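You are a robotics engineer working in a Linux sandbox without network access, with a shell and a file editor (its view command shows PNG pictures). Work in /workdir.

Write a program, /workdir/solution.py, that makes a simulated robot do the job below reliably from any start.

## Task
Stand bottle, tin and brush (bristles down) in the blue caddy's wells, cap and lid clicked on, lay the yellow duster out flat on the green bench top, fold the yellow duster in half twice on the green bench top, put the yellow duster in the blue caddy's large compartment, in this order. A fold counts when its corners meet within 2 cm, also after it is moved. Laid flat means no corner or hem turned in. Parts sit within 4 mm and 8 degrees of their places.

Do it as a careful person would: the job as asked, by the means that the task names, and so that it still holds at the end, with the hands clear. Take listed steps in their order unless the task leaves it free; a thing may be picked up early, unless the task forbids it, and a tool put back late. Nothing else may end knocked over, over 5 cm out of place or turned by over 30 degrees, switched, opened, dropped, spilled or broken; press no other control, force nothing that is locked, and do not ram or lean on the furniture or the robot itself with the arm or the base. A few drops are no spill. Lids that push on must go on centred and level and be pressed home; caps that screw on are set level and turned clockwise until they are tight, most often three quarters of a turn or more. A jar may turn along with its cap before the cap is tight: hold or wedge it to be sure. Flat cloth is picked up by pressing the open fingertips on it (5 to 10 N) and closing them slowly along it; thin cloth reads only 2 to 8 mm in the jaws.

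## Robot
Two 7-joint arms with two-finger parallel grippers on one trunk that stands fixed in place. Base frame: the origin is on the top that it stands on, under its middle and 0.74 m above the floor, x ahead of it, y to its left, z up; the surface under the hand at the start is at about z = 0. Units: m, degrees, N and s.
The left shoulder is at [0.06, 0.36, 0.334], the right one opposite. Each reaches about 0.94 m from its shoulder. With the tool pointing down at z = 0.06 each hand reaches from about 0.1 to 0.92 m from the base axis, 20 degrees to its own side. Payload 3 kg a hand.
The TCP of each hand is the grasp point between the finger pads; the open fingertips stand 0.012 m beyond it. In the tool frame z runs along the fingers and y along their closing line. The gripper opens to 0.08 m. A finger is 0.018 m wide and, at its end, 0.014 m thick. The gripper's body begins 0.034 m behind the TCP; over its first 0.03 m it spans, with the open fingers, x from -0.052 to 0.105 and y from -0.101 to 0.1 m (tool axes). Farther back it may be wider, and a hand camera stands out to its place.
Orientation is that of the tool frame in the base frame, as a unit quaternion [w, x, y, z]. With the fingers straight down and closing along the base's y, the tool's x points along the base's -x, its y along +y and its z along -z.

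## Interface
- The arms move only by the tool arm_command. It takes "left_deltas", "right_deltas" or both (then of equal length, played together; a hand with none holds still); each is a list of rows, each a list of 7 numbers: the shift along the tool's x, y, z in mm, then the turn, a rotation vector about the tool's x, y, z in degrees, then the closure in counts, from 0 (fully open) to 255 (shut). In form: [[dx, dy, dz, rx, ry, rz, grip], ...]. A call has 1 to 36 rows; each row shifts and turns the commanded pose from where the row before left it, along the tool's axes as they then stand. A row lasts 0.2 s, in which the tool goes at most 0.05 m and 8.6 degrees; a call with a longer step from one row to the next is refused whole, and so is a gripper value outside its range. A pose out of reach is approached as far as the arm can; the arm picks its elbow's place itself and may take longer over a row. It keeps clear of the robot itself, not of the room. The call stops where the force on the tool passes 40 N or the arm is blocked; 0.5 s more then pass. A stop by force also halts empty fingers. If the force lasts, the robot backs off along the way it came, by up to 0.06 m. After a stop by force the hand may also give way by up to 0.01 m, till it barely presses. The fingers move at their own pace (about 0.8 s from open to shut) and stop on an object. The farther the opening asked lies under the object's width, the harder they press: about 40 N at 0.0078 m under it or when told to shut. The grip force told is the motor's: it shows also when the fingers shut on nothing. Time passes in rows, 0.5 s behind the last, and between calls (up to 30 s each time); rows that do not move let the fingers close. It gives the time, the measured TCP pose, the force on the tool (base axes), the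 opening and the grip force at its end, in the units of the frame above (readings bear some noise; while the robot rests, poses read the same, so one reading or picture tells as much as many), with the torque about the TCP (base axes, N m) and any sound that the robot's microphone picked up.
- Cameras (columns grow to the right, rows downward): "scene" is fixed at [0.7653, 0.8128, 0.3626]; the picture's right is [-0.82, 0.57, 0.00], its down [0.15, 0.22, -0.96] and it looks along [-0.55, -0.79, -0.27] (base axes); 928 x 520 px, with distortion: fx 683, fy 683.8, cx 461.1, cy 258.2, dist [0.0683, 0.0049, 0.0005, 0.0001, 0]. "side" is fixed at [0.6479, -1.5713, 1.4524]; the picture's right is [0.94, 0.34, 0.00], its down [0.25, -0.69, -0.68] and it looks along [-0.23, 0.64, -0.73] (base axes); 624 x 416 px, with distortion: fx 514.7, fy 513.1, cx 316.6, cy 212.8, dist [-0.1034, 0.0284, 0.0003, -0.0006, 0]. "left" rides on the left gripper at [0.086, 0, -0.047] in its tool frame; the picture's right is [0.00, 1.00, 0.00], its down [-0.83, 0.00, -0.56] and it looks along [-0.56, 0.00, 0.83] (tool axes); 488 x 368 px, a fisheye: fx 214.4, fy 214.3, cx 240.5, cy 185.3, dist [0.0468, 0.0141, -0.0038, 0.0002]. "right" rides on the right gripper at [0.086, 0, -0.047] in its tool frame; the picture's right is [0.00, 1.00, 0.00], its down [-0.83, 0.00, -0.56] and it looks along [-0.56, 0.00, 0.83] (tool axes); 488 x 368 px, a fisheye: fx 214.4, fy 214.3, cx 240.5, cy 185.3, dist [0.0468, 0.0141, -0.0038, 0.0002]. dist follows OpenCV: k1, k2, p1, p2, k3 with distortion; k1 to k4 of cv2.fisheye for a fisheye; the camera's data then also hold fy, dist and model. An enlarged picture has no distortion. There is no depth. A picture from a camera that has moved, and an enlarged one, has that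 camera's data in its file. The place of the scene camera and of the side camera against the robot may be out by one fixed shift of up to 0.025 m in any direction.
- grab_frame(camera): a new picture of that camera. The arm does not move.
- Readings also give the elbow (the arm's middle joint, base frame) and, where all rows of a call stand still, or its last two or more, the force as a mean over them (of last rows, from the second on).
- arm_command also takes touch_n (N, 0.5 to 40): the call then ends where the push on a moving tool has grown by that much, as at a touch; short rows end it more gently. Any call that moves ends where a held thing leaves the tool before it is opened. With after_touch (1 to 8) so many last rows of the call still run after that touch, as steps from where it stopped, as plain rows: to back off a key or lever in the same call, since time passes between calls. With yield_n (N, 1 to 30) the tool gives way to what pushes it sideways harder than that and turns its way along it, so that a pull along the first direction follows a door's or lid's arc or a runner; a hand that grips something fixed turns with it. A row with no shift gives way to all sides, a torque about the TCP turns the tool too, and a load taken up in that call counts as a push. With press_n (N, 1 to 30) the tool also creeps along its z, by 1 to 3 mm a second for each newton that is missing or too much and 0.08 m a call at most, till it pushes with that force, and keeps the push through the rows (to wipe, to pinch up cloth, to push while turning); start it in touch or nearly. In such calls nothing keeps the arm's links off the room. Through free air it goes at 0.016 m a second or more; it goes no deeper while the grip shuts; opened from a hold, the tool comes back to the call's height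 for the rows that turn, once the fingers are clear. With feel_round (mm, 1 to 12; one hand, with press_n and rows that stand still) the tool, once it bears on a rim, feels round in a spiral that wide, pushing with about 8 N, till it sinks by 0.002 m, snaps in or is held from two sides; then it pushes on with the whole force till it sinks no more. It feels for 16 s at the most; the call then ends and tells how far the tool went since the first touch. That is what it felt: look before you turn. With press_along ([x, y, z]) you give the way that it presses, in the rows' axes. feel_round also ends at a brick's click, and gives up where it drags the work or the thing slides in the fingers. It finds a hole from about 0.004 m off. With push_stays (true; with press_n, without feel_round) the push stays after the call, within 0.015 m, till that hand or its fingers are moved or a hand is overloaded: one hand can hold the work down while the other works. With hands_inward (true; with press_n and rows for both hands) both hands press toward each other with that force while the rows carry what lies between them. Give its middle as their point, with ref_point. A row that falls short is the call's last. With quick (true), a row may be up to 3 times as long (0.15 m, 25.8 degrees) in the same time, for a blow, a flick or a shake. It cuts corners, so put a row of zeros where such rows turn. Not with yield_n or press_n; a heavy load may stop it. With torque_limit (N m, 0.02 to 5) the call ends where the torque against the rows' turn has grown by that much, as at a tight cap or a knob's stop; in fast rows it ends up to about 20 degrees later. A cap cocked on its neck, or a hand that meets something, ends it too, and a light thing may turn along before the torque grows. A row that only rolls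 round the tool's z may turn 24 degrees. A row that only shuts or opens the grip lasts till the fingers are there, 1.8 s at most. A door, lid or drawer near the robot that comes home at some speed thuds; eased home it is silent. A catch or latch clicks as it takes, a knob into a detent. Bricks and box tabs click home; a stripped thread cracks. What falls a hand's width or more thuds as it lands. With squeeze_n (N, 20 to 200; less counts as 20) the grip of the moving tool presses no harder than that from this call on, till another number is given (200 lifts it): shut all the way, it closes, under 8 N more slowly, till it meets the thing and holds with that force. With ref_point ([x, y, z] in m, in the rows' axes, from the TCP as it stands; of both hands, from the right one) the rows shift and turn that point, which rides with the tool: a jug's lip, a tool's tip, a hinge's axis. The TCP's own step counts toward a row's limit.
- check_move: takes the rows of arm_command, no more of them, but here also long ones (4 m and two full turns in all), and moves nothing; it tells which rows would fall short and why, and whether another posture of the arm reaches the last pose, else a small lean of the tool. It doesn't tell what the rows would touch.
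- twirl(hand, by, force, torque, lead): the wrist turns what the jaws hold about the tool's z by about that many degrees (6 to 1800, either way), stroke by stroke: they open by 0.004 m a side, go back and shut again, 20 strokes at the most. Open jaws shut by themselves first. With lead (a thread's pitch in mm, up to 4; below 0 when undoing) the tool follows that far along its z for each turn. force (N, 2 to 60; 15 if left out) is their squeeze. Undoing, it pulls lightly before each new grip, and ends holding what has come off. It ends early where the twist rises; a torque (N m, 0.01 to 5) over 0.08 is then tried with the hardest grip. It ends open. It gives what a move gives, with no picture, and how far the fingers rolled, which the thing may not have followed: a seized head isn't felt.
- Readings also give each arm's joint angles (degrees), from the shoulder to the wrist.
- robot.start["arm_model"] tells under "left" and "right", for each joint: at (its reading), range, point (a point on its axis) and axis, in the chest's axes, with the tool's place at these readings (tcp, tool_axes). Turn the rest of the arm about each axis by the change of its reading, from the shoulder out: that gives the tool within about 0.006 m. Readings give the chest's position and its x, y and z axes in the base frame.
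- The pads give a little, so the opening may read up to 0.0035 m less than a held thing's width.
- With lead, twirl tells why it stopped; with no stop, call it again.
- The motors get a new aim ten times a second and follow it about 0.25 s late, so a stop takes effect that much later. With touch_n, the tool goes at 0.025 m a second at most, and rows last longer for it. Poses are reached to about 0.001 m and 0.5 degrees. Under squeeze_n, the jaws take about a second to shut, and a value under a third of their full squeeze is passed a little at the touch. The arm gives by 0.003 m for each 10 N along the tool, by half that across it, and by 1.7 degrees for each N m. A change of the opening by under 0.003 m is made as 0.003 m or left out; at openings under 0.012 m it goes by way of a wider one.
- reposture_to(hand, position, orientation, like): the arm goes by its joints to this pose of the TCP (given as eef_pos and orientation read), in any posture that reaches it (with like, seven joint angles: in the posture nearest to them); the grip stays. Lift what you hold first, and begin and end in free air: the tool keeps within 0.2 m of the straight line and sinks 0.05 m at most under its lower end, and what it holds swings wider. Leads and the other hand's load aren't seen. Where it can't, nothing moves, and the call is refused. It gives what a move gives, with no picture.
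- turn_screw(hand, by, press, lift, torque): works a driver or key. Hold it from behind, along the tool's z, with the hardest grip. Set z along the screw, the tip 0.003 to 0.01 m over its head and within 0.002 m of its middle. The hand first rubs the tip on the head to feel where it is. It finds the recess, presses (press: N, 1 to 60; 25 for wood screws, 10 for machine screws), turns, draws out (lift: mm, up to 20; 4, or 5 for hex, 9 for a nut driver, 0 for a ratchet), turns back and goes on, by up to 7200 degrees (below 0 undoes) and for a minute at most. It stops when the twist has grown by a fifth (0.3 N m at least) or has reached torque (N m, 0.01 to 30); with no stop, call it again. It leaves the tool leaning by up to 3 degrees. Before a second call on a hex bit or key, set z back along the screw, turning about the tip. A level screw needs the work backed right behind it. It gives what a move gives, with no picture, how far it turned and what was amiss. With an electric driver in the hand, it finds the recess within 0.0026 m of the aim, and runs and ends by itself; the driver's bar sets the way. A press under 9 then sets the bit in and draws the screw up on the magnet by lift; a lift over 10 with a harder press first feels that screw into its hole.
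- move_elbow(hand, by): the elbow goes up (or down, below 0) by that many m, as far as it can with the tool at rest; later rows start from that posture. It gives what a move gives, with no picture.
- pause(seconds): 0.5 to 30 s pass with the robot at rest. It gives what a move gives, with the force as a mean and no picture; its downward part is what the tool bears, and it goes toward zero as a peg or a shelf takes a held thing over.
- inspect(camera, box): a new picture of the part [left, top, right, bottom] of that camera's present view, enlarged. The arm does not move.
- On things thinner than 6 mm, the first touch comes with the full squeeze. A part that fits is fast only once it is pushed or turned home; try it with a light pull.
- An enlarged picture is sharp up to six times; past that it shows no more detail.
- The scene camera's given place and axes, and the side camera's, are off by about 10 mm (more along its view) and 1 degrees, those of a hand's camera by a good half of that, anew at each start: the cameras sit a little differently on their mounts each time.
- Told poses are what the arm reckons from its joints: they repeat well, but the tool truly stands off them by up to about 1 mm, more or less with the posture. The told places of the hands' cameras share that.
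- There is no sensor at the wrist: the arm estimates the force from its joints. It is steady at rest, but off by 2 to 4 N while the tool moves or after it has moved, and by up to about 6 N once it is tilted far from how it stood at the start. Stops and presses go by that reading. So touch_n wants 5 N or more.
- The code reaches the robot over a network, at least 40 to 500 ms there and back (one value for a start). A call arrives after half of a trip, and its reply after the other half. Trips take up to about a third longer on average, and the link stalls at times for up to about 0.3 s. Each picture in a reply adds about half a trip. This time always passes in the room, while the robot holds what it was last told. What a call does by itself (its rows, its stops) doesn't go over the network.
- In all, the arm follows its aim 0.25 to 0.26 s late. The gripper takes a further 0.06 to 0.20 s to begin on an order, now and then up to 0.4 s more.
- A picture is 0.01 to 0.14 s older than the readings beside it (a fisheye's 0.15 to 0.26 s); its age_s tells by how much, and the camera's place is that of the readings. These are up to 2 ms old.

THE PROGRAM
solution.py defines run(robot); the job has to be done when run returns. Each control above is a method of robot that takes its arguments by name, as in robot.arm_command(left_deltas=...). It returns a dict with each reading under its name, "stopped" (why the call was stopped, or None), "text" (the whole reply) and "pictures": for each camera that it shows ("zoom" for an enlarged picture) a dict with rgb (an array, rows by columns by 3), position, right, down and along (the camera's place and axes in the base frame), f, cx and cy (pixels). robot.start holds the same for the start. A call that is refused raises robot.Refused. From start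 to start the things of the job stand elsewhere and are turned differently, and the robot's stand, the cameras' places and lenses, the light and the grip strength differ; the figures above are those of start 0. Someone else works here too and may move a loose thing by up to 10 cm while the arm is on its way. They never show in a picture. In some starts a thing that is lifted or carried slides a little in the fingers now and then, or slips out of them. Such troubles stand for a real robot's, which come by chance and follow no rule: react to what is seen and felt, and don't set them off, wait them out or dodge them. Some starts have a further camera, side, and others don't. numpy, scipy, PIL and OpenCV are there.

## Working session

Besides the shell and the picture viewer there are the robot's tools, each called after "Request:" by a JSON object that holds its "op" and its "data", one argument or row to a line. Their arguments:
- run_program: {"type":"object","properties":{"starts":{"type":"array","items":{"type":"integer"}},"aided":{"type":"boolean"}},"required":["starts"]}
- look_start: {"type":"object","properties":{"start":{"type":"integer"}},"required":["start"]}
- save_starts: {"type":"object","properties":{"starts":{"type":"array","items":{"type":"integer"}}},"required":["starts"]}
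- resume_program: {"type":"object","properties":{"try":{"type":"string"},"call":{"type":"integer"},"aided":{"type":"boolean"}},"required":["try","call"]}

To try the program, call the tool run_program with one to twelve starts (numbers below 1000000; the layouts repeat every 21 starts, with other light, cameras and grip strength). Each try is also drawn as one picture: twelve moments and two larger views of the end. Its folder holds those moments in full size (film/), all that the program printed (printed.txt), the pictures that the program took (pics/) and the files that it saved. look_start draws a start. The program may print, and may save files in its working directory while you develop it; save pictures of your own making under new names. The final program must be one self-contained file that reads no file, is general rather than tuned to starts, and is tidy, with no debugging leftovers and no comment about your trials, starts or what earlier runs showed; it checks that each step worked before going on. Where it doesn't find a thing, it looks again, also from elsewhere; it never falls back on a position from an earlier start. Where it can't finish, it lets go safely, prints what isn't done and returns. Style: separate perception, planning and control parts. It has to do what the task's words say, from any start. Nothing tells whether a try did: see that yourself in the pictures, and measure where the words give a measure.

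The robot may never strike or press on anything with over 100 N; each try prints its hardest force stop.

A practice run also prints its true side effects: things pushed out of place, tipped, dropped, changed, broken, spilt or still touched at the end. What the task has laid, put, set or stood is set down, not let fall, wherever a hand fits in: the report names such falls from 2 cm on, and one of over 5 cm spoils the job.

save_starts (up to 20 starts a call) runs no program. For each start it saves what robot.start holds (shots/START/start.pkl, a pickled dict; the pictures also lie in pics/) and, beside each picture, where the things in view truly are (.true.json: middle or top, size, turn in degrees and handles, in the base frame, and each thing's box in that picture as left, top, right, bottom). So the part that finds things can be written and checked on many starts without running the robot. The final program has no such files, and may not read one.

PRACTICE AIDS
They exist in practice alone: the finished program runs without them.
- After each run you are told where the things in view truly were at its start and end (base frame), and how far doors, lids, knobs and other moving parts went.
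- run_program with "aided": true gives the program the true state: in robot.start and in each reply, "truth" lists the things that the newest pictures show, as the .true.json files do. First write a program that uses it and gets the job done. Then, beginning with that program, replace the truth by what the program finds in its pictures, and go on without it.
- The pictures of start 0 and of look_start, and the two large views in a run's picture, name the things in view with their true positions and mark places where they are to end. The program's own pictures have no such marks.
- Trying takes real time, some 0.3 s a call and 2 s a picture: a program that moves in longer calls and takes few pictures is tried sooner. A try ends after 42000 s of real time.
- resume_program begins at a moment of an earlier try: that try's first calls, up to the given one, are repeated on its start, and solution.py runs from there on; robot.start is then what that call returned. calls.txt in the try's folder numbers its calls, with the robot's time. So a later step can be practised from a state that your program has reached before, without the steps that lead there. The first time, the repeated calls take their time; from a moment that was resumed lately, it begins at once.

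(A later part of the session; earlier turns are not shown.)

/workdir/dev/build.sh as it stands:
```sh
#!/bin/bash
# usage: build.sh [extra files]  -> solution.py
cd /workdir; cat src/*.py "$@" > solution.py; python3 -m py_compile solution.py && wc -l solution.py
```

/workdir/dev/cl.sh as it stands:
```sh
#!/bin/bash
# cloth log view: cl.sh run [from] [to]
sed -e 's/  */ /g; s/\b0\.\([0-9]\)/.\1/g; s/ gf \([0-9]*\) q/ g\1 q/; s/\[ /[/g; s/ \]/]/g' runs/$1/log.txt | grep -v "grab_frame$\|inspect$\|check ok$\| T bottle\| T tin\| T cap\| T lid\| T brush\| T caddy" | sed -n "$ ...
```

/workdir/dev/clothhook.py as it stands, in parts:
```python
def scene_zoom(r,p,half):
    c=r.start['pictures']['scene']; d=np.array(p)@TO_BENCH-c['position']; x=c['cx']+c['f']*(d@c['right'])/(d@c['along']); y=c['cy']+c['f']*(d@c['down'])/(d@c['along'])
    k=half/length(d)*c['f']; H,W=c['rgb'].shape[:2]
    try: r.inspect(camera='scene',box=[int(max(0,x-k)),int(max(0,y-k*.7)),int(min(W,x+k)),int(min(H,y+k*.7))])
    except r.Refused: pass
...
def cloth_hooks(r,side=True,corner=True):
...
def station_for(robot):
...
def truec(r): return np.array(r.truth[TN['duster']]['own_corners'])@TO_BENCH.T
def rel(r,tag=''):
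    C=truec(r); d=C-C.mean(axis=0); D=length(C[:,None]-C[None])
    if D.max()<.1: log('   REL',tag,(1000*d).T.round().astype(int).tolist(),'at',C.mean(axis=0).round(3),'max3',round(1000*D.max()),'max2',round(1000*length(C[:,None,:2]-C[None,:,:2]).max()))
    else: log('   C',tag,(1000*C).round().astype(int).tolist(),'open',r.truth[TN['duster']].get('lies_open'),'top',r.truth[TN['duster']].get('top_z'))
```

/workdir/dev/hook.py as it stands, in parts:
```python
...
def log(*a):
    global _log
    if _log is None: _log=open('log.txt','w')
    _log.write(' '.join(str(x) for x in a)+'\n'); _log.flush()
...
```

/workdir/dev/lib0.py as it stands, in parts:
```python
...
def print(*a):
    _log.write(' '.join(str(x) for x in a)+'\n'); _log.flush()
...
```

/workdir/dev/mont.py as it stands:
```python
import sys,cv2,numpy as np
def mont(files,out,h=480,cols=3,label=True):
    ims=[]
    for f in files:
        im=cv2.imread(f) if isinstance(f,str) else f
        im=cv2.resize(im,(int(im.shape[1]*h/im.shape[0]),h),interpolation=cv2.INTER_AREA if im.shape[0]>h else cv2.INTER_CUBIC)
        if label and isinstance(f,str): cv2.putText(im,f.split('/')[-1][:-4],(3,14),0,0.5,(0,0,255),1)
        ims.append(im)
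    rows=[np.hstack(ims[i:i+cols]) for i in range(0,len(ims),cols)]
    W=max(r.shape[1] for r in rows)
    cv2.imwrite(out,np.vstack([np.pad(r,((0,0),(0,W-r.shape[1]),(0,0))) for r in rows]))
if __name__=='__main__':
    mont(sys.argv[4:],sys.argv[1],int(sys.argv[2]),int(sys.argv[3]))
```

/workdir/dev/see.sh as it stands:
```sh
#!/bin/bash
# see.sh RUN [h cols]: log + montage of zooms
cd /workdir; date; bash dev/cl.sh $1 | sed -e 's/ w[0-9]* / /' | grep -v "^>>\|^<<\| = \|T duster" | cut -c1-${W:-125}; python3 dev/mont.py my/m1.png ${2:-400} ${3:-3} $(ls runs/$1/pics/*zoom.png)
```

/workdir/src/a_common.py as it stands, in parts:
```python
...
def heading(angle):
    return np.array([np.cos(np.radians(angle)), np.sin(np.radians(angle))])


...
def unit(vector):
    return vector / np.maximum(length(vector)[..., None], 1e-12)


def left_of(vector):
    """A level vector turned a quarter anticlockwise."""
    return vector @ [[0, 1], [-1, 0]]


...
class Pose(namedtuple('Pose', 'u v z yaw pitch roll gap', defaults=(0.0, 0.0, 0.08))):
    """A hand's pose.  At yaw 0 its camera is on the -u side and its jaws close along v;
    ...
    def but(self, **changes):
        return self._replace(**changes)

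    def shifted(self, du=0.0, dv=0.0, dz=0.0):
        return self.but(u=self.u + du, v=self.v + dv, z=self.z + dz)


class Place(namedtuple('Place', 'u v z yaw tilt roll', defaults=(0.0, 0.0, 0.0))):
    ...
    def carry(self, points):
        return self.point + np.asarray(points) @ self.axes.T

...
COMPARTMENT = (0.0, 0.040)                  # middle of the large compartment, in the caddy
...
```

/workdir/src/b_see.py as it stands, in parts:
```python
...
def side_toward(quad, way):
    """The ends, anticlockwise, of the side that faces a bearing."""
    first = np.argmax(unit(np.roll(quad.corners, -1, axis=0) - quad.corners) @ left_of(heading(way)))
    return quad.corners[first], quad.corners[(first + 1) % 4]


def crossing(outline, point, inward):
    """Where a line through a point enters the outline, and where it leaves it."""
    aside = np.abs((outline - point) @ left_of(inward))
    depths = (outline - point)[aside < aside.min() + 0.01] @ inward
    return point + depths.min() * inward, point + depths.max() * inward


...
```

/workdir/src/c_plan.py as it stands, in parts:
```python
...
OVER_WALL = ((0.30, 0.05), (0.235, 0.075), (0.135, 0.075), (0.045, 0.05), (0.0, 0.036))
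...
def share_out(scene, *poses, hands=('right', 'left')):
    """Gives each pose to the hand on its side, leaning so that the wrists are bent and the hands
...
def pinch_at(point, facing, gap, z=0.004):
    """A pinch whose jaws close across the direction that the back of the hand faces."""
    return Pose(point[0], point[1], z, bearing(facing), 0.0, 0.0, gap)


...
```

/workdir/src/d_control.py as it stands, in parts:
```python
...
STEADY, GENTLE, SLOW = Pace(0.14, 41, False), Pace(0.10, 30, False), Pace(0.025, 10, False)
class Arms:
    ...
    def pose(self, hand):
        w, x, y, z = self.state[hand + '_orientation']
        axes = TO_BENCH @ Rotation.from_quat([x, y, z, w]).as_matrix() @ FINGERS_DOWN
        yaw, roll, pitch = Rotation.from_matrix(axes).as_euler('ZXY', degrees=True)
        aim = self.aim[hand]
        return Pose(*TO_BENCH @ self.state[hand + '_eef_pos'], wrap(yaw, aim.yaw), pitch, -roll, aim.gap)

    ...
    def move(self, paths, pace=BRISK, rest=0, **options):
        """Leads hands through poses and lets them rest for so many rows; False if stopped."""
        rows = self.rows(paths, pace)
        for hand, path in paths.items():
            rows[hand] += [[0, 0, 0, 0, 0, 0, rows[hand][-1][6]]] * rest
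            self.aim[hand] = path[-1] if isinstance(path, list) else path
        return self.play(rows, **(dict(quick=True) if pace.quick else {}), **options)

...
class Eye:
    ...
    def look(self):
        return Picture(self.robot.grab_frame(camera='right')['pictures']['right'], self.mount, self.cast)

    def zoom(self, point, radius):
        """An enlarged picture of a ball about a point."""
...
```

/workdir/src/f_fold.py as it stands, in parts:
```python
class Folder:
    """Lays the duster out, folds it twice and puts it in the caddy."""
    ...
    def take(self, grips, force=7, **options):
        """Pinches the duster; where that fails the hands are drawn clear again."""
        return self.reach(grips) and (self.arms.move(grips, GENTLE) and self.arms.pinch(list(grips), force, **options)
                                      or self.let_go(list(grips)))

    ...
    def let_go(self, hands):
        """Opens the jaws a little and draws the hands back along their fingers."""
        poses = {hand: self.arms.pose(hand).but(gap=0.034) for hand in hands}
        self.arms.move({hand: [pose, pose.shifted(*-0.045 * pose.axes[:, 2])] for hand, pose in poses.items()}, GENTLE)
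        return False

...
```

Request:
{"op": "resume_program", "data": {
  "try": "061_start13",
  "call": 94,
  "aided": true
}}

```text
start 13: the program ran to its end; ended at 220 s after 10 calls; force stops 1, the hardest at 40 N; side effects: none; picture: runs/062_start13/film.png
truly, at the start (base frame, m): spray bottle middle [0.029, 0.163, 0.051], turned 135.0 degrees; polish tin middle [0.113, 0.199, 0.025], turned 135.0 degrees; grille brush middle [0.216, 0.303, 0.025], turned 135.0 degrees; teal cap middle [0.086, 0.121, 0.02], turned 135.0 degrees; red lid middle [0.169, 0.256, 0.014], turned 135.0 degrees; yellow duster middle [0.354, -0.015, 0.019], its own corners [[0.332, -0.123, 0.001], [0.287, -0.022, 0.001], [0.302, -0.011, 0.013], [0.46, -0.025, 0.001]], 25% lying open; green bench top top [0.248, -0.177, 0.0], turned 135.0 degrees; blue caddy's large compartment top [0.636, -0.24, 0.004], turned 135.0 degrees; blue caddy middle [0.608, -0.269, 0.013], turned 135.0 degrees
truly, at the end (base frame, m): spray bottle middle [0.029, 0.163, 0.051], turned 135.0 degrees; polish tin middle [0.113, 0.199, 0.025], turned 135.0 degrees; grille brush middle [0.216, 0.303, 0.025], turned 135.0 degrees; teal cap middle [0.086, 0.121, 0.02], turned 135.0 degrees; red lid middle [0.169, 0.256, 0.014], turned 135.0 degrees; yellow duster middle [0.621, -0.235, 0.008], its own corners [[0.534, -0.223, 0.018], [0.522, -0.213, 0.02], [0.52, -0.217, 0.006], [0.525, -0.218, 0.005]], 26% lying open; green bench top top [0.248, -0.177, 0.0], turned 135.0 degrees; blue caddy's large compartment top [0.636, -0.24, 0.004], turned 135.0 degrees; blue caddy middle [0.608, -0.269, 0.013], turned 135.0 degrees; care kit board middle [0.134, 0.221, 0.004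], turned 135.0 degrees
```

```bash
cd /workdir && bash dev/see.sh 062_start13
```

```text
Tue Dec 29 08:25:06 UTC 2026
 REL [[10, -5, -4, -1], [4, 0, -4, 0], [6, 8, -6, -7]] at [.549 .214 .012] max3 20 max2 16
 #1 t203.2 r [.5937 .2329 .0236] [89.8 .1 -.1] F [-1. -0. -0.] gap .0 g28 q [9 31 2 128 -2 21 -32]
 #2 t205.4 r [.5817 .2329 .0495] [89.8 .1 -.1] F [1. -1. -1.] gap .0 g28 q [10 27 2 130 -2 23 -31]
 REL drag z0.0120 F-.5 [[9, -5, -4, -1], [4, 0, -4, 0], [6, 8, -6, -7]] at [.549 .214 .012] max3 20 max2 16
 #3 t207.4 r [.5926 .2338 .0231] [90.3 .1 -.1] F [1. 2. 0.] gap .0 g28 q [9 31 2 128 -3 21 -32]
 #4 t209.5 r [.5806 .2323 .0495] [89.8 .1 .5] F [-1. -2. -1.] gap .0 g28 q [11 27 2 131 -3 22 -30]
 REL drag z0.0105 F0.5 [[10, -5, -4, 0], [3, 1, -4, 0], [6, 8, -6, -7]] at [.538 .216 .012] max3 19 max2 15
 #5 t211.6 r [.5824 .235 .0216] [90.3 -.4 -.1] F [-0. -0. -0.] gap .0 g28 q [10 31 2 129 -2 20 -31]
 #6 t214.0 r [.5702 .2343 .0499] [89.8 .1 -.1] F [-1. -0. -1.] gap .0 g28 q [11 26 2 131 -2 22 -30]
 REL drag z0.0090 F-.1 [[10, -6, -4, 0], [2, 1, -3, 0], [6, 8, -6, -7]] at [.525 .217 .012] max3 19 max2 16
 #7 t216.5 l [.1 .5398 .2198] [-35.3 .1 .1] F [-1. -1. -2.] gap .08 g0 q [2 -16 6 155 2 42 -75]
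 #7 t216.5 r [.6061 .344 .3253] [101.8 20.2 -.2] F [1. -2. -0.] gap .0796 g0 q [16 27 4 80 -14 90 -34]
 #8 t218.1 swing r [.6058 .3432 .326] [102. 20.2 -.2] F [2. -1. -2.] gap .0796 g0 q [31 27 -14 81 -6 89 -39]
 REL [[10, -6, -4, 0], [2, 1, -3, 0], [6, 8, -6, -7]] at [.525 .217 .012] max3 19 max2 16
 QUAD [[.516, .216], [.659, .186], [.686, .328], [.547, .358]] sides [146. 145. 142. 145.] dent 6 skew -2
```

```bash
cd /workdir; head -3 runs/059_start10/calls.txt; sed -n '68,76p' runs/059_start10/calls.txt; head -5 runs/059_start10/log.txt | cut -c1-150
cat > dev/x63.py <<'E'
def pleat_in(f,r,q,off=.5,d=.011,gap=.045,force=8,prof=OVER_WALL,pitch=22):
    A=f.arms; hems,closed=side_toward(q,0); inw=left_of(unit(closed-hems))
    edge,_=crossing(f.outline,closed-off*(closed-hems),inw)
    g=share_out(f.scene,pinch_at(edge+d*inw,inw,gap,.010))
    f.take(g,force); f.eye.zoom(A.pose('right').point,.07); scene_zoom(r,A.pose('right').point,.1); rel(r,'shut')
    p=A.pose('right'); cad=f.scene.caddy; w=heading(cad.yaw); end=cad.carry([COMPARTMENT[0]+.068,COMPARTMENT[1]+(.5-off)*.148,0])[:2]
    Q=lambda s,z: Pose(*(end-s*w),z,p.yaw,pitch,0,0.0)
    for path in ([p.shifted(.004).but(z=.03),Q(*prof[0])],[Q(*prof[1])],[Q(.185,prof[1][1])],[Q(*x) for x in prof[2:]]):
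        A.move({'right':path},GENTLE); scene_zoom(r,A.pose('right').point+[-.05,0,-.03],.12); rel(r,'s')
    f.let_go(['right']); rel(r,'free')
def run(robot):
    try:
        r,st=station_for(robot); cloth_hooks(r,False,False); f=Folder(st); A=f.arms
        q=f.look(.009,truec(r)[:,:2].mean(axis=0)+(.07,.07))
        pleat_in(f,r,q); f.look(.012,np.array([.62,.28]))
    except Exception: log(traceback.format_exc()); print('crash')
E
bash dev/build.sh dev/hook.py dev/clothhook.py dev/x63.py
```

```text
1 2.8 s reposture_to
2 4.8 s arm_command
3 4.9 s grab_frame
68 120.2 s arm_command
69 122.7 s arm_command
70 124.3 s arm_command
71 124.4 s grab_frame
72 124.6 s inspect
73 126.6 s arm_command
74 126.7 s grab_frame
75 127.8 s arm_command
76 130.5 s arm_command
      T bottle [-0.0898  0.1181  0.051 ] yaw 135.0 tilt 0
      T cap [-0.0184  0.1287  0.02  ] yaw 135.0 tilt 0
      T tin [-0.0552  0.2036  0.025 ] yaw 135.0 tilt 0
      T lid [-0.0552  0.2828  0.014 ] yaw 135.0 tilt 0
      T brush [-0.0552  0.3493  0.025 ] yaw 135.0 tilt 0
1624 solution.py
```

Request:
{"op": "resume_program", "data": {
  "try": "057_start10",
  "call": 69,
  "aided": true
}}

```text
start 10: the program ran to its end; ended at 150 s after 24 calls; force stops 0; side effects: none; picture: runs/063_start10/film.png
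truly, at the start (base frame, m): spray bottle middle [0.02, 0.147, 0.051], turned 135.0 degrees; polish tin middle [0.105, 0.183, 0.025], turned 135.0 degrees; grille brush middle [0.208, 0.286, 0.025], turned 135.0 degrees; teal cap middle [0.078, 0.104, 0.02], turned 135.0 degrees; red lid middle [0.161, 0.239, 0.014], turned 135.0 degrees; yellow duster middle [0.354, -0.015, 0.019], its own corners [[0.332, -0.123, 0.001], [0.287, -0.022, 0.001], [0.302, -0.011, 0.013], [0.46, -0.025, 0.001]], 25% lying open; green bench top top [0.248, -0.177, 0.0], turned 135.0 degrees; blue caddy's large compartment top [0.636, -0.24, 0.004], turned 135.0 degrees; blue caddy middle [0.608, -0.269, 0.013], turned 135.0 degrees
truly, at the end (base frame, m): spray bottle middle [0.02, 0.147, 0.051], turned 135.0 degrees; polish tin middle [0.105, 0.183, 0.025], turned 135.0 degrees; grille brush middle [0.208, 0.286, 0.025], turned 135.0 degrees; teal cap middle [0.078, 0.104, 0.02], turned 135.0 degrees; red lid middle [0.161, 0.239, 0.014], turned 135.0 degrees; yellow duster middle [0.652, -0.251, 0.01], its own corners [[0.555, -0.242, 0.017], [0.551, -0.239, 0.01], [0.554, -0.237, 0.006], [0.556, -0.244, 0.005]], 25% lying open; green bench top top [0.248, -0.177, 0.0], turned 135.0 degrees; blue caddy's large compartment top [0.636, -0.24, 0.004], turned 135.0 degrees; blue caddy middle [0.608, -0.269, 0.013], turned 135.0 degrees; care kit board middle [0.126, 0.204, 0.004], turned 135.0 degrees
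```

```bash
cd /workdir && bash dev/see.sh 063_start10 380 4
```

```text
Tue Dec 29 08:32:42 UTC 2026
 #1 t124.3 l [.1007 .5404 .2196] [-35. .1 -.1] F [0. -0. -1.] gap .0801 g0 q [-114 31 119 153 -36 49 -46]
 #1 t124.3 r [.1873 .3102 .3258] [135.3 20. .3] F [0. -2. -0.] gap .0794 g0 q [55 8 6 107 -11 83 -26]
 #2 t129.3 swing l [.1005 .54 .22] [-35. -.1 .1] F [-1. -1. -0.] gap .0801 g0 q [2 -16 6 155 3 42 -75]
 REL [[3, -3, -3, 3], [-3, -1, 4, 1], [7, 1, -4, -4]] at [.162 .194 .006] max3 14 max2 9
 QUAD [[.159, .193], [.309, .188], [.31, .336], [.166, .337]] sides [150. 147. 144. 145.] dent 3 skew 1
 #5 t131.6 r [.3003 .2618 .0598] [179.5 5. -0.] F [-1. -2. 1.] gap .0444 g0 q [48 20 -3 141 -12 19 -78]
 #7 t132.8 r [.3003 .262 .0227] [179.5 5. -0.] F [2. -0. -0.] gap .0444 g0 q [48 26 -4 140 -13 15 -77]
 #8 t135.2 r [.3014 .2636 .0166] [179.6 5. -0.] F [-2. -1. 8.] gap .0136 g3 q [48 27 -4 139 -13 14 -77]
 #9 t136.5 r [.3015 .263 .0165] [179.7 4.8 .3] F [-2. -0. 6.] gap .0018 g43 q [48 27 -4 139 -13 14 -77]
 REL shut [[10, -5, -5, 0], [-4, 0, 3, 1], [6, 3, -3, -4]] at [.171 .196 .006] max3 19 max2 17
 #12 t138.6 r [.387 .2785 .0488] [179.7 22.1 -.3] F [-2. -1. 2.] gap .0018 g42 q [62 27 -24 135 -33 22 -63]
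 REL s [[10, -5, -5, 0], [-5, 0, 3, 1], [2, 2, -3, -3]] at [.276 .21 .005] max3 17 max2 17
 #14 t140.2 r [.4525 .2783 .075] [179.5 22. -.3] F [-1. -2. 1.] gap .0018 g42 q [55 24 -25 135 -33 22 -71]
 REL s [[9, -5, -5, 1], [-5, 0, 4, 1], [4, 2, -2, -3]] at [.358 .213 .004] max3 18 max2 16
 #16 t141.6 r [.5014 .2798 .075] [179.7 21.9 .3] F [-1. -0. 0.] gap .0018 g42 q [51 26 -26 133 -31 19 -78]
 REL s [[10, -6, -5, 1], [-4, 0, 4, 1], [4, 1, -2, -3]] at [.407 .212 .004] max3 18 max2 17
 #18 t144.6 r [.6877 .2799 .0364] [179.6 21.9 .2] F [-3. -1. 2.] gap .0018 g42 q [25 40 -18 115 -26 15 -98]
 REL s [[3, -3, -3, 3], [0, -2, 3, -1], [8, 3, -5, -6]] at [.562 .222 .011] max3 14 max2 7
 #20 t146.6 r [.67 .2797 .0786] [179.7 22.2 -.1] F [0. -2. 0.] gap .0339 g0 q [28 33 -19 119 -27 19 -97]
 REL free [[2, -3, -2, 4], [0, -1, 2, -1], [8, 1, -3, -4]] at [.562 .222 .01] max3 12 max2 7
 #21 t148.8 l [.0998 .5402 .2197] [-35. .4 -.1] F [-0. -0. 0.] gap .0801 g0 q [1 -16 6 155 2 41 -74]
 #21 t148.8 r [.6069 .3429 .3259] [102.2 19.8 -0.] F [-0. -1. 0.] gap .0801 g0 q [37 28 -23 81 -2 88 -41]
 #22 t150.0 swing r [.6073 .3439 .326] [101.7 19.9 -0.] F [-2. -1. -1.] gap .0801 g0 q [31 27 -14 81 -6 88 -39]
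 REL [[2, -3, -2, 4], [0, -1, 2, -1], [8, 1, -3, -4]] at [.562 .222 .01] max3 12 max2 7
 QUAD [[.559, .221], [.702, .21], [.723, .334], [.58, .366]] sides [144. 126. 146. 147.] dent 9 skew 2
```

View /workdir/my/m1.png

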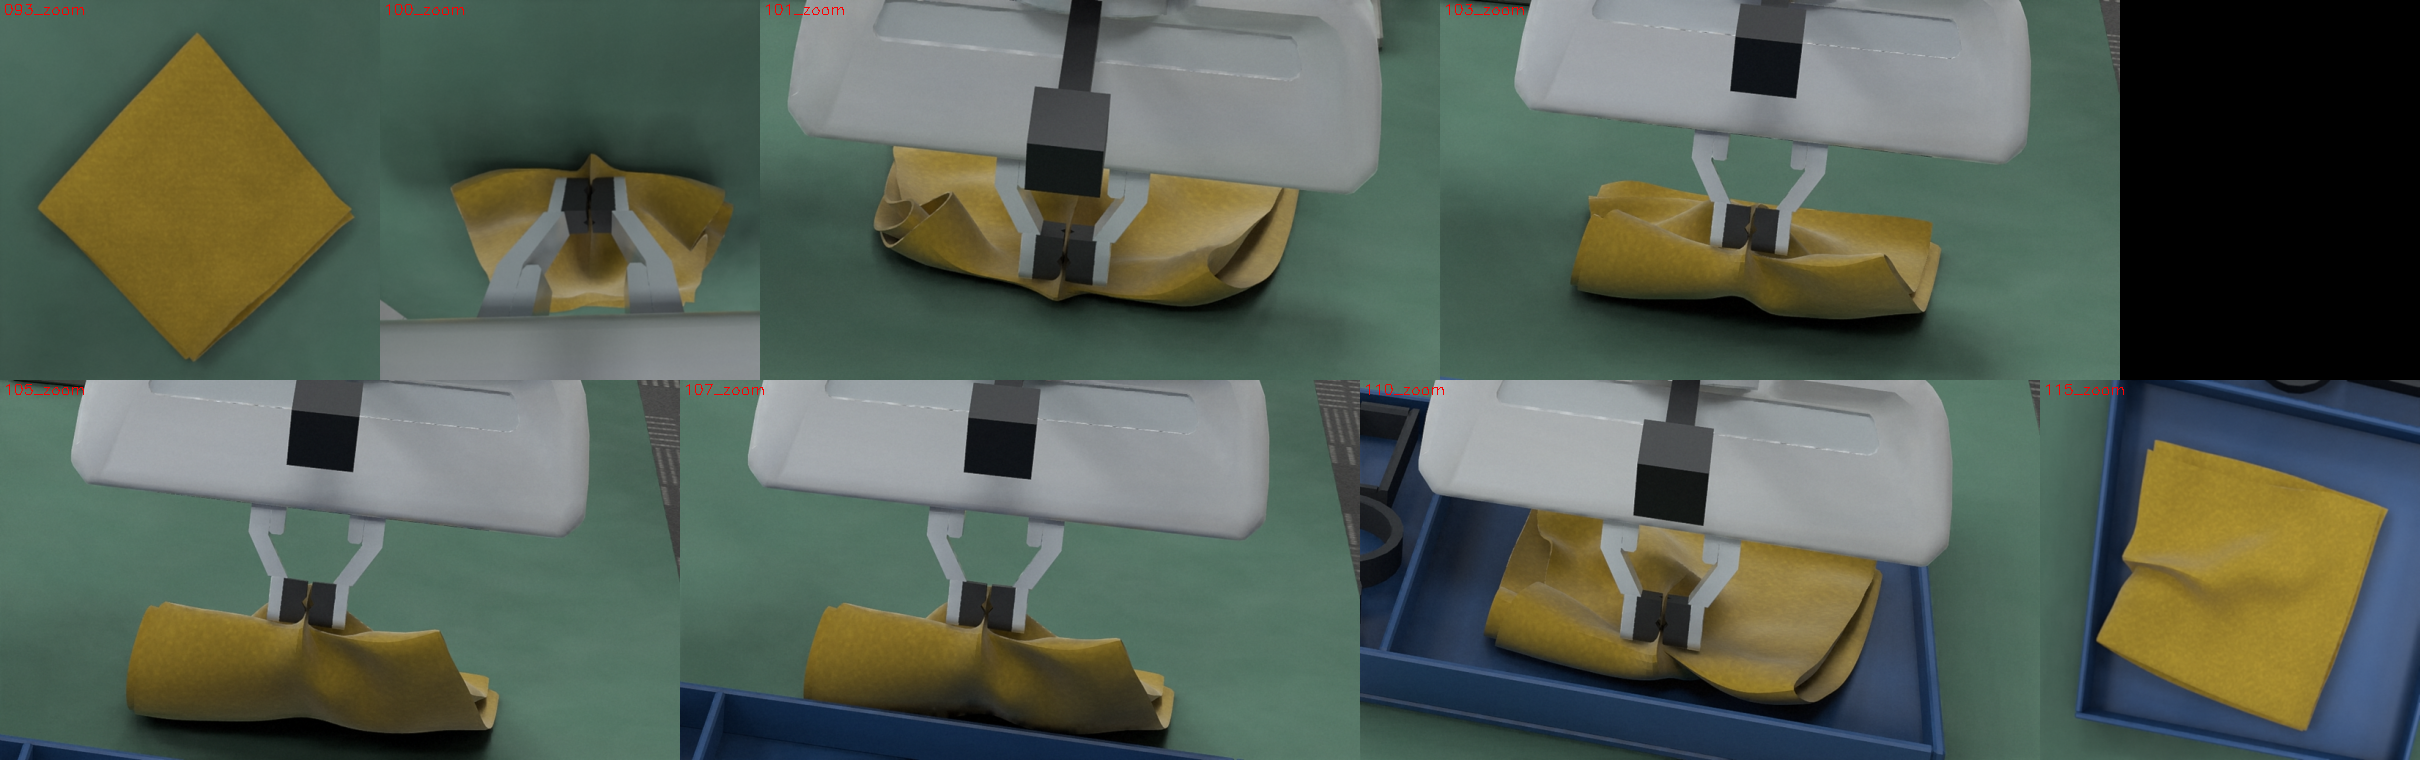

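```bash
cd /workdir
cat > dev/x64.py <<'E'
def pleat_in(f,r,q,off=.5,d=.010,gap=.04,force=7,prof=((0.30, 0.05), (0.235, 0.08), (0.135, 0.08), (0.045, 0.05), (0.0, 0.034)),pitch=22):
    A=f.arms; hems,closed=side_toward(q,0); inw=left_of(unit(closed-hems))
    edge,_=crossing(f.outline,closed-off*(closed-hems),inw)
    g=share_out(f.scene,pinch_at(edge+d*inw,inw,gap,.010))
    f.take(g,force); rel(r,'shut')
    p=A.pose('right'); cad=f.scene.caddy; w=heading(cad.yaw); end=cad.carry([COMPARTMENT[0]+.062,COMPARTMENT[1]+(.5-off)*.148,0])[:2]
    Q=lambda s,z: Pose(*(end-s*w),z,p.yaw,pitch,0,0.0)
    A.move({'right':[p.shifted(.004).but(z=.03)]+[Q(*x) for x in prof]},GENTLE); scene_zoom(r,A.pose('right').point+[-.05,0,-.03],.12); rel(r,'s')
    low=Q(0,.0205).but(pitch=0)
    A.move({'right':[low.shifted(dz=.006),low,low]+[low.but(gap=g) for g in (.014,.024,.034,gap,gap)]},GENTLE); scene_zoom(r,A.pose('right').point+[-.05,0,-.03],.12); rel(r,'open')
    A.move({'right':[low.but(gap=gap,z=.06)]},GENTLE)
def run(robot):
    try:
        r,st=station_for(robot); cloth_hooks(r,False,False); f=Folder(st); A=f.arms
        q=f.look(.009,truec(r)[:,:2].mean(axis=0)+(.07,.07))
        pleat_in(f,r,q); f.look(.012,np.array([.62,.28]))
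    except Exception: log(traceback.format_exc()); print('crash')
E
bash dev/build.sh dev/hook.py dev/clothhook.py dev/x64.py
```

```text
1625 solution.py
```

Request:
{"op": "resume_program", "data": {
  "try": "057_start10",
  "call": 69,
  "aided": true
}}

```text
start 10: the program ran to its end; ended at 150 s after 18 calls; force stops 0; side effects: none; picture: runs/064_start10/film.png
truly, at the start (base frame, m): spray bottle middle [0.02, 0.147, 0.051], turned 135.0 degrees; polish tin middle [0.105, 0.183, 0.025], turned 135.0 degrees; grille brush middle [0.208, 0.286, 0.025], turned 135.0 degrees; teal cap middle [0.078, 0.104, 0.02], turned 135.0 degrees; red lid middle [0.161, 0.239, 0.014], turned 135.0 degrees; yellow duster middle [0.354, -0.015, 0.019], its own corners [[0.332, -0.123, 0.001], [0.287, -0.022, 0.001], [0.302, -0.011, 0.013], [0.46, -0.025, 0.001]], 25% lying open; green bench top top [0.248, -0.177, 0.0], turned 135.0 degrees; blue caddy's large compartment top [0.636, -0.24, 0.004], turned 135.0 degrees; blue caddy middle [0.608, -0.269, 0.013], turned 135.0 degrees
truly, at the end (base frame, m): spray bottle middle [0.02, 0.147, 0.051], turned 135.0 degrees; polish tin middle [0.105, 0.183, 0.025], turned 135.0 degrees; grille brush middle [0.208, 0.286, 0.025], turned 135.0 degrees; teal cap middle [0.078, 0.104, 0.02], turned 135.0 degrees; red lid middle [0.161, 0.239, 0.014], turned 135.0 degrees; yellow duster middle [0.639, -0.24, 0.008], its own corners [[0.544, -0.236, 0.011], [0.537, -0.223, 0.012], [0.541, -0.223, 0.006], [0.544, -0.23, 0.005]], 26% lying open; green bench top top [0.248, -0.177, 0.0], turned 135.0 degrees; blue caddy's large compartment top [0.636, -0.24, 0.004], turned 135.0 degrees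; blue caddy middle [0.608, -0.269, 0.013], turned 135.0 degrees; care kit board middle [0.126, 0.204, 0.004], turned 135.0 degrees
```

```bash
cd /workdir && bash dev/see.sh 064_start10 330 4
```

```text
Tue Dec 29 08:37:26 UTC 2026
 #1 t124.3 l [.1006 .5404 .2196] [-35. .1 -.1] F [0. -0. -1.] gap .0801 g0 q [-114 31 119 153 -36 49 -46]
 #1 t124.3 r [.1872 .31 .3257] [135.4 20. .2] F [-0. -2. -0.] gap .0794 g0 q [55 8 6 107 -11 83 -26]
 #2 t129.3 swing l [.0994 .5398 .2198] [-35.3 .2 .1] F [-1. -1. -1.] gap .0801 g0 q [1 -16 6 155 2 42 -75]
 REL [[3, -3, -3, 3], [-3, -1, 4, 1], [7, 1, -4, -4]] at [.162 .194 .006] max3 14 max2 9
 QUAD [[.158, .194], [.308, .188], [.309, .336], [.165, .338]] sides [150. 148. 144. 144.] dent 3 skew 1
 #5 t131.7 r [.3017 .2621 .0601] [179.5 5. .2] F [-2. -2. 2.] gap .0395 g0 q [47 20 -3 141 -12 19 -78]
 #7 t132.8 r [.3012 .2631 .0226] [179.8 5. -.1] F [2. -1. -0.] gap .0395 g0 q [48 26 -3 139 -14 15 -77]
 #8 t136.1 r [.3016 .2634 .0167] [179.7 5. -0.] F [-1. -2. 8.] gap .0136 g3 q [48 27 -4 139 -14 14 -76]
 #9 t136.9 r [.3015 .2636 .0167] [179.7 4.9 .2] F [0. 1. 5.] gap .0018 g42 q [48 27 -3 139 -14 14 -77]
 REL shut [[10, -5, -5, 0], [-5, 0, 4, 1], [5, 3, -3, -4]] at [.17 .195 .006] max3 19 max2 18
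 #10 t141.9 r [.6814 .2792 .0339] [179.7 22.3 -.3] F [-2. -2. -0.] gap .0018 g42 q [26 40 -19 116 -27 15 -97]
 REL s [[8, -6, -4, 3], [-4, 1, 3, 1], [6, 3, -5, -5]] at [.55 .22 .01] max3 18 max2 14
 #12 t145.1 r [.6804 .2792 .0209] [179.7 -.1 .2] F [-1. -0. 1.] gap .0395 g0 q [0 41 7 108 -8 30 -122]
 REL open [[7, -6, -4, 3], [-4, 1, 3, 0], [3, 3, -2, -3]] at [.544 .222 .008] max3 14 max2 14
 #14 t146.4 r [.6817 .2797 .0597] [179.7 .1 -.2] F [0. -3. 1.] gap .0395 g0 q [1 37 6 110 -7 34 -123]
 #15 t148.8 l [.0994 .5404 .2206] [-35.3 -.1 -.4] F [-0. -0. -0.] gap .0801 g0 q [1 -16 6 155 3 41 -75]
 #15 t148.8 r [.6071 .343 .3257] [101.9 19.9 .2] F [0. -2. 1.] gap .0794 g0 q [23 26 -5 81 -10 88 -36]
 #16 t149.9 swing r [.6072 .3434 .3258] [101.9 19.8 .1] F [-3. -1. -2.] gap .0794 g0 q [30 27 -14 81 -6 88 -39]
 REL [[7, -7, -4, 3], [-4, 0, 3, 0], [3, 4, -2, -3]] at [.544 .222 .008] max3 15 max2 15
 QUAD [[.538, .222], [.684, .206], [.705, .341], [.566, .366]] sides [146. 136. 142. 146.] dent 6 skew 6
```

View /workdir/my/m1.png

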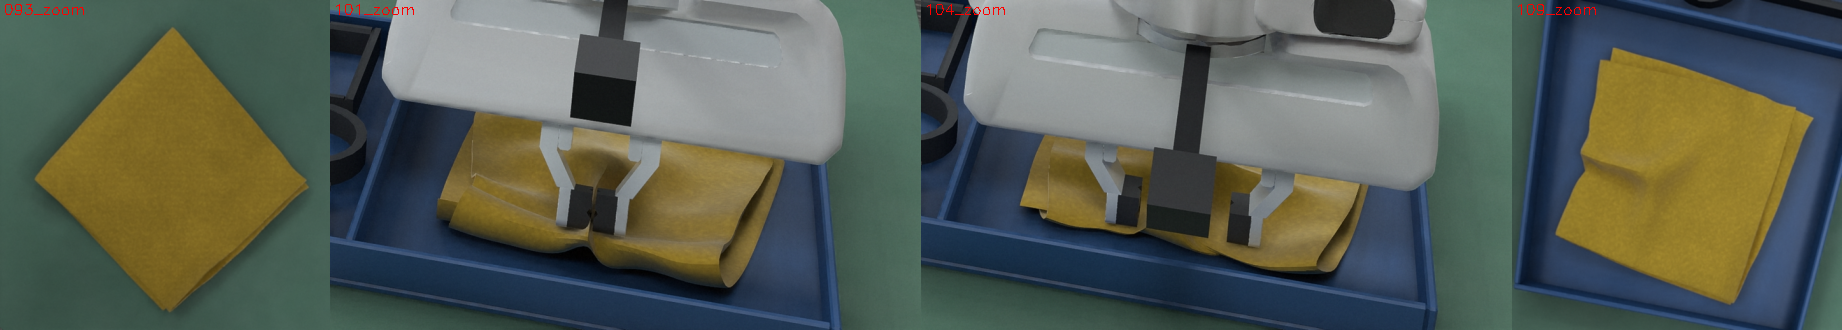

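```bash
cd /workdir && sed -e 's/f.take(g,force); rel/f.take(g,force,sweep=unit(hems-closed)); rel/; s/off=.5,/off=.44,/; s/(.5-off)\*.148/0/' -e 's/\[low.but(gap=g) for g in/[low.but(gap=g).shifted(0,g\/2) for g in/; s/low.but(gap=gap,z=.06)/low.but(gap=gap,z=.06).shifted(0,gap\/2)/; s/COMPARTMENT\[1\]+0/COMPARTMENT[1]-.012/' dev/x64.py > dev/x65.py; bash dev/build.sh dev/hook.py dev/clothhook.py dev/x65.py
```

```text
1625 solution.py
```

Request:
{"op": "resume_program", "data": {
  "try": "057_start10",
  "call": 69,
  "aided": true
}}

```text
start 10: the program ran to its end; ended at 149 s after 18 calls; force stops 0; side effects: none; picture: runs/065_start10/film.png
truly, at the start (base frame, m): spray bottle middle [0.02, 0.147, 0.051], turned 135.0 degrees; polish tin middle [0.105, 0.183, 0.025], turned 135.0 degrees; grille brush middle [0.208, 0.286, 0.025], turned 135.0 degrees; teal cap middle [0.078, 0.104, 0.02], turned 135.0 degrees; red lid middle [0.161, 0.239, 0.014], turned 135.0 degrees; yellow duster middle [0.354, -0.015, 0.019], its own corners [[0.332, -0.123, 0.001], [0.287, -0.022, 0.001], [0.302, -0.011, 0.013], [0.46, -0.025, 0.001]], 25% lying open; green bench top top [0.248, -0.177, 0.0], turned 135.0 degrees; blue caddy's large compartment top [0.636, -0.24, 0.004], turned 135.0 degrees; blue caddy middle [0.608, -0.269, 0.013], turned 135.0 degrees
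truly, at the end (base frame, m): spray bottle middle [0.02, 0.147, 0.051], turned 135.0 degrees; polish tin middle [0.105, 0.183, 0.025], turned 135.0 degrees; grille brush middle [0.208, 0.286, 0.025], turned 135.0 degrees; teal cap middle [0.078, 0.104, 0.02], turned 135.0 degrees; red lid middle [0.161, 0.239, 0.014], turned 135.0 degrees; yellow duster middle [0.636, -0.227, 0.008], its own corners [[0.551, -0.252, 0.013], [0.536, -0.213, 0.015], [0.534, -0.215, 0.007], [0.535, -0.221, 0.006]], 27% lying open; green bench top top [0.248, -0.177, 0.0], turned 135.0 degrees; blue caddy's large compartment top [0.636, -0.24, 0.004], turned 135.0 degrees; blue caddy middle [0.608, -0.269, 0.013], turned 135.0 degrees; care kit board middle [0.126, 0.204, 0.004], turned 135.0 degrees
```

```bash
cd /workdir && bash dev/see.sh 065_start10 330 4
```

```text
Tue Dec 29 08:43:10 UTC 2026
 #1 t124.3 l [.1007 .5404 .2196] [-35. .1 -.1] F [0. -0. -1.] gap .0801 g0 q [-114 31 119 153 -36 49 -46]
 #1 t124.3 r [.1873 .3102 .3258] [135.3 20. .3] F [0. -2. -0.] gap .0794 g0 q [55 8 6 107 -11 83 -26]
 #2 t129.3 swing l [.0996 .5401 .2198] [-35. .1 .1] F [-1. -1. -1.] gap .0801 g0 q [2 -16 6 155 2 42 -75]
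 REL [[3, -3, -3, 3], [-3, -1, 4, 1], [7, 1, -4, -4]] at [.162 .194 .006] max3 14 max2 9
 QUAD [[.158, .194], [.309, .189], [.309, .336], [.166, .338]] sides [151. 147. 144. 144.] dent 4 skew 1
 #5 t131.7 r [.3009 .2703 .0598] [179.6 -0. .1] F [-1. -1. 1.] gap .0395 g0 q [45 20 0 140 1 20 -91]
 #7 t132.8 r [.3016 .2709 .0217] [179.6 -.1 -0.] F [2. -1. -1.] gap .0395 g0 q [44 27 0 138 0 15 -90]
 #8 t135.3 r [.3021 .2606 .0164] [179.5 -.2 .3] F [-1. -1. 7.] gap .015 g0 q [44 27 0 140 0 13 -90]
 #9 t136.7 r [.3019 .2555 .0165] [179.5 -.1 .3] F [-1. -2. 4.] gap .0018 g42 q [44 26 0 141 0 12 -90]
 REL shut [[9, -5, -4, 1], [-6, 1, 4, 1], [5, 5, -4, -5]] at [.162 .199 .006] max3 19 max2 17
 #10 t141.7 r [.6809 .2676 .0325] [179.8 22.1 -.7] F [-1. -0. 1.] gap .0018 g42 q [30 40 -23 118 -21 13 -101]
 REL s [[25, -8, -8, -8], [-15, 8, 5, 1], [-1, 7, 3, -7]] at [.523 .224 .017] max3 41 max2 41
 #12 t144.6 r [.6803 .2881 .0212] [179.4 -.1 .3] F [-1. -2. 1.] gap .0399 g0 q [5 42 3 107 -3 31 -125]
 REL open [[28, -11, -11, -6], [-11, 6, 4, 1], [2, 5, -3, -4]] at [.54 .222 .01] max3 42 max2 42
 #14 t145.8 r [.6809 .2869 .0593] [179.5 -0. -.3] F [-3. -1. 1.] gap .0399 g0 q [5 37 3 108 -3 35 -125]
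 #15 t148.2 l [.0996 .5403 .2206] [-35. 0. .2] F [0. -0. 0.] gap .0801 g0 q [2 -16 6 154 2 42 -75]
 #15 t148.2 r [.6062 .3432 .3264] [101.8 20.1 .1] F [-1. -1. -0.] gap .0798 g0 q [29 27 -12 81 -7 88 -38]
 #16 t149.0 swing r [.6076 .3433 .3261] [101.8 20.1 .1] F [-2. -1. 1.] gap .0798 g0 q [29 27 -12 81 -7 88 -38]
 REL [[27, -11, -11, -6], [-10, 7, 4, 0], [3, 5, -3, -4]] at [.54 .222 .01] max3 42 max2 42
 QUAD [[.529, .227], [.673, .216], [.682, .361], [.539, .368]] sides [144. 145. 143. 141.] dent 12 skew 2
```

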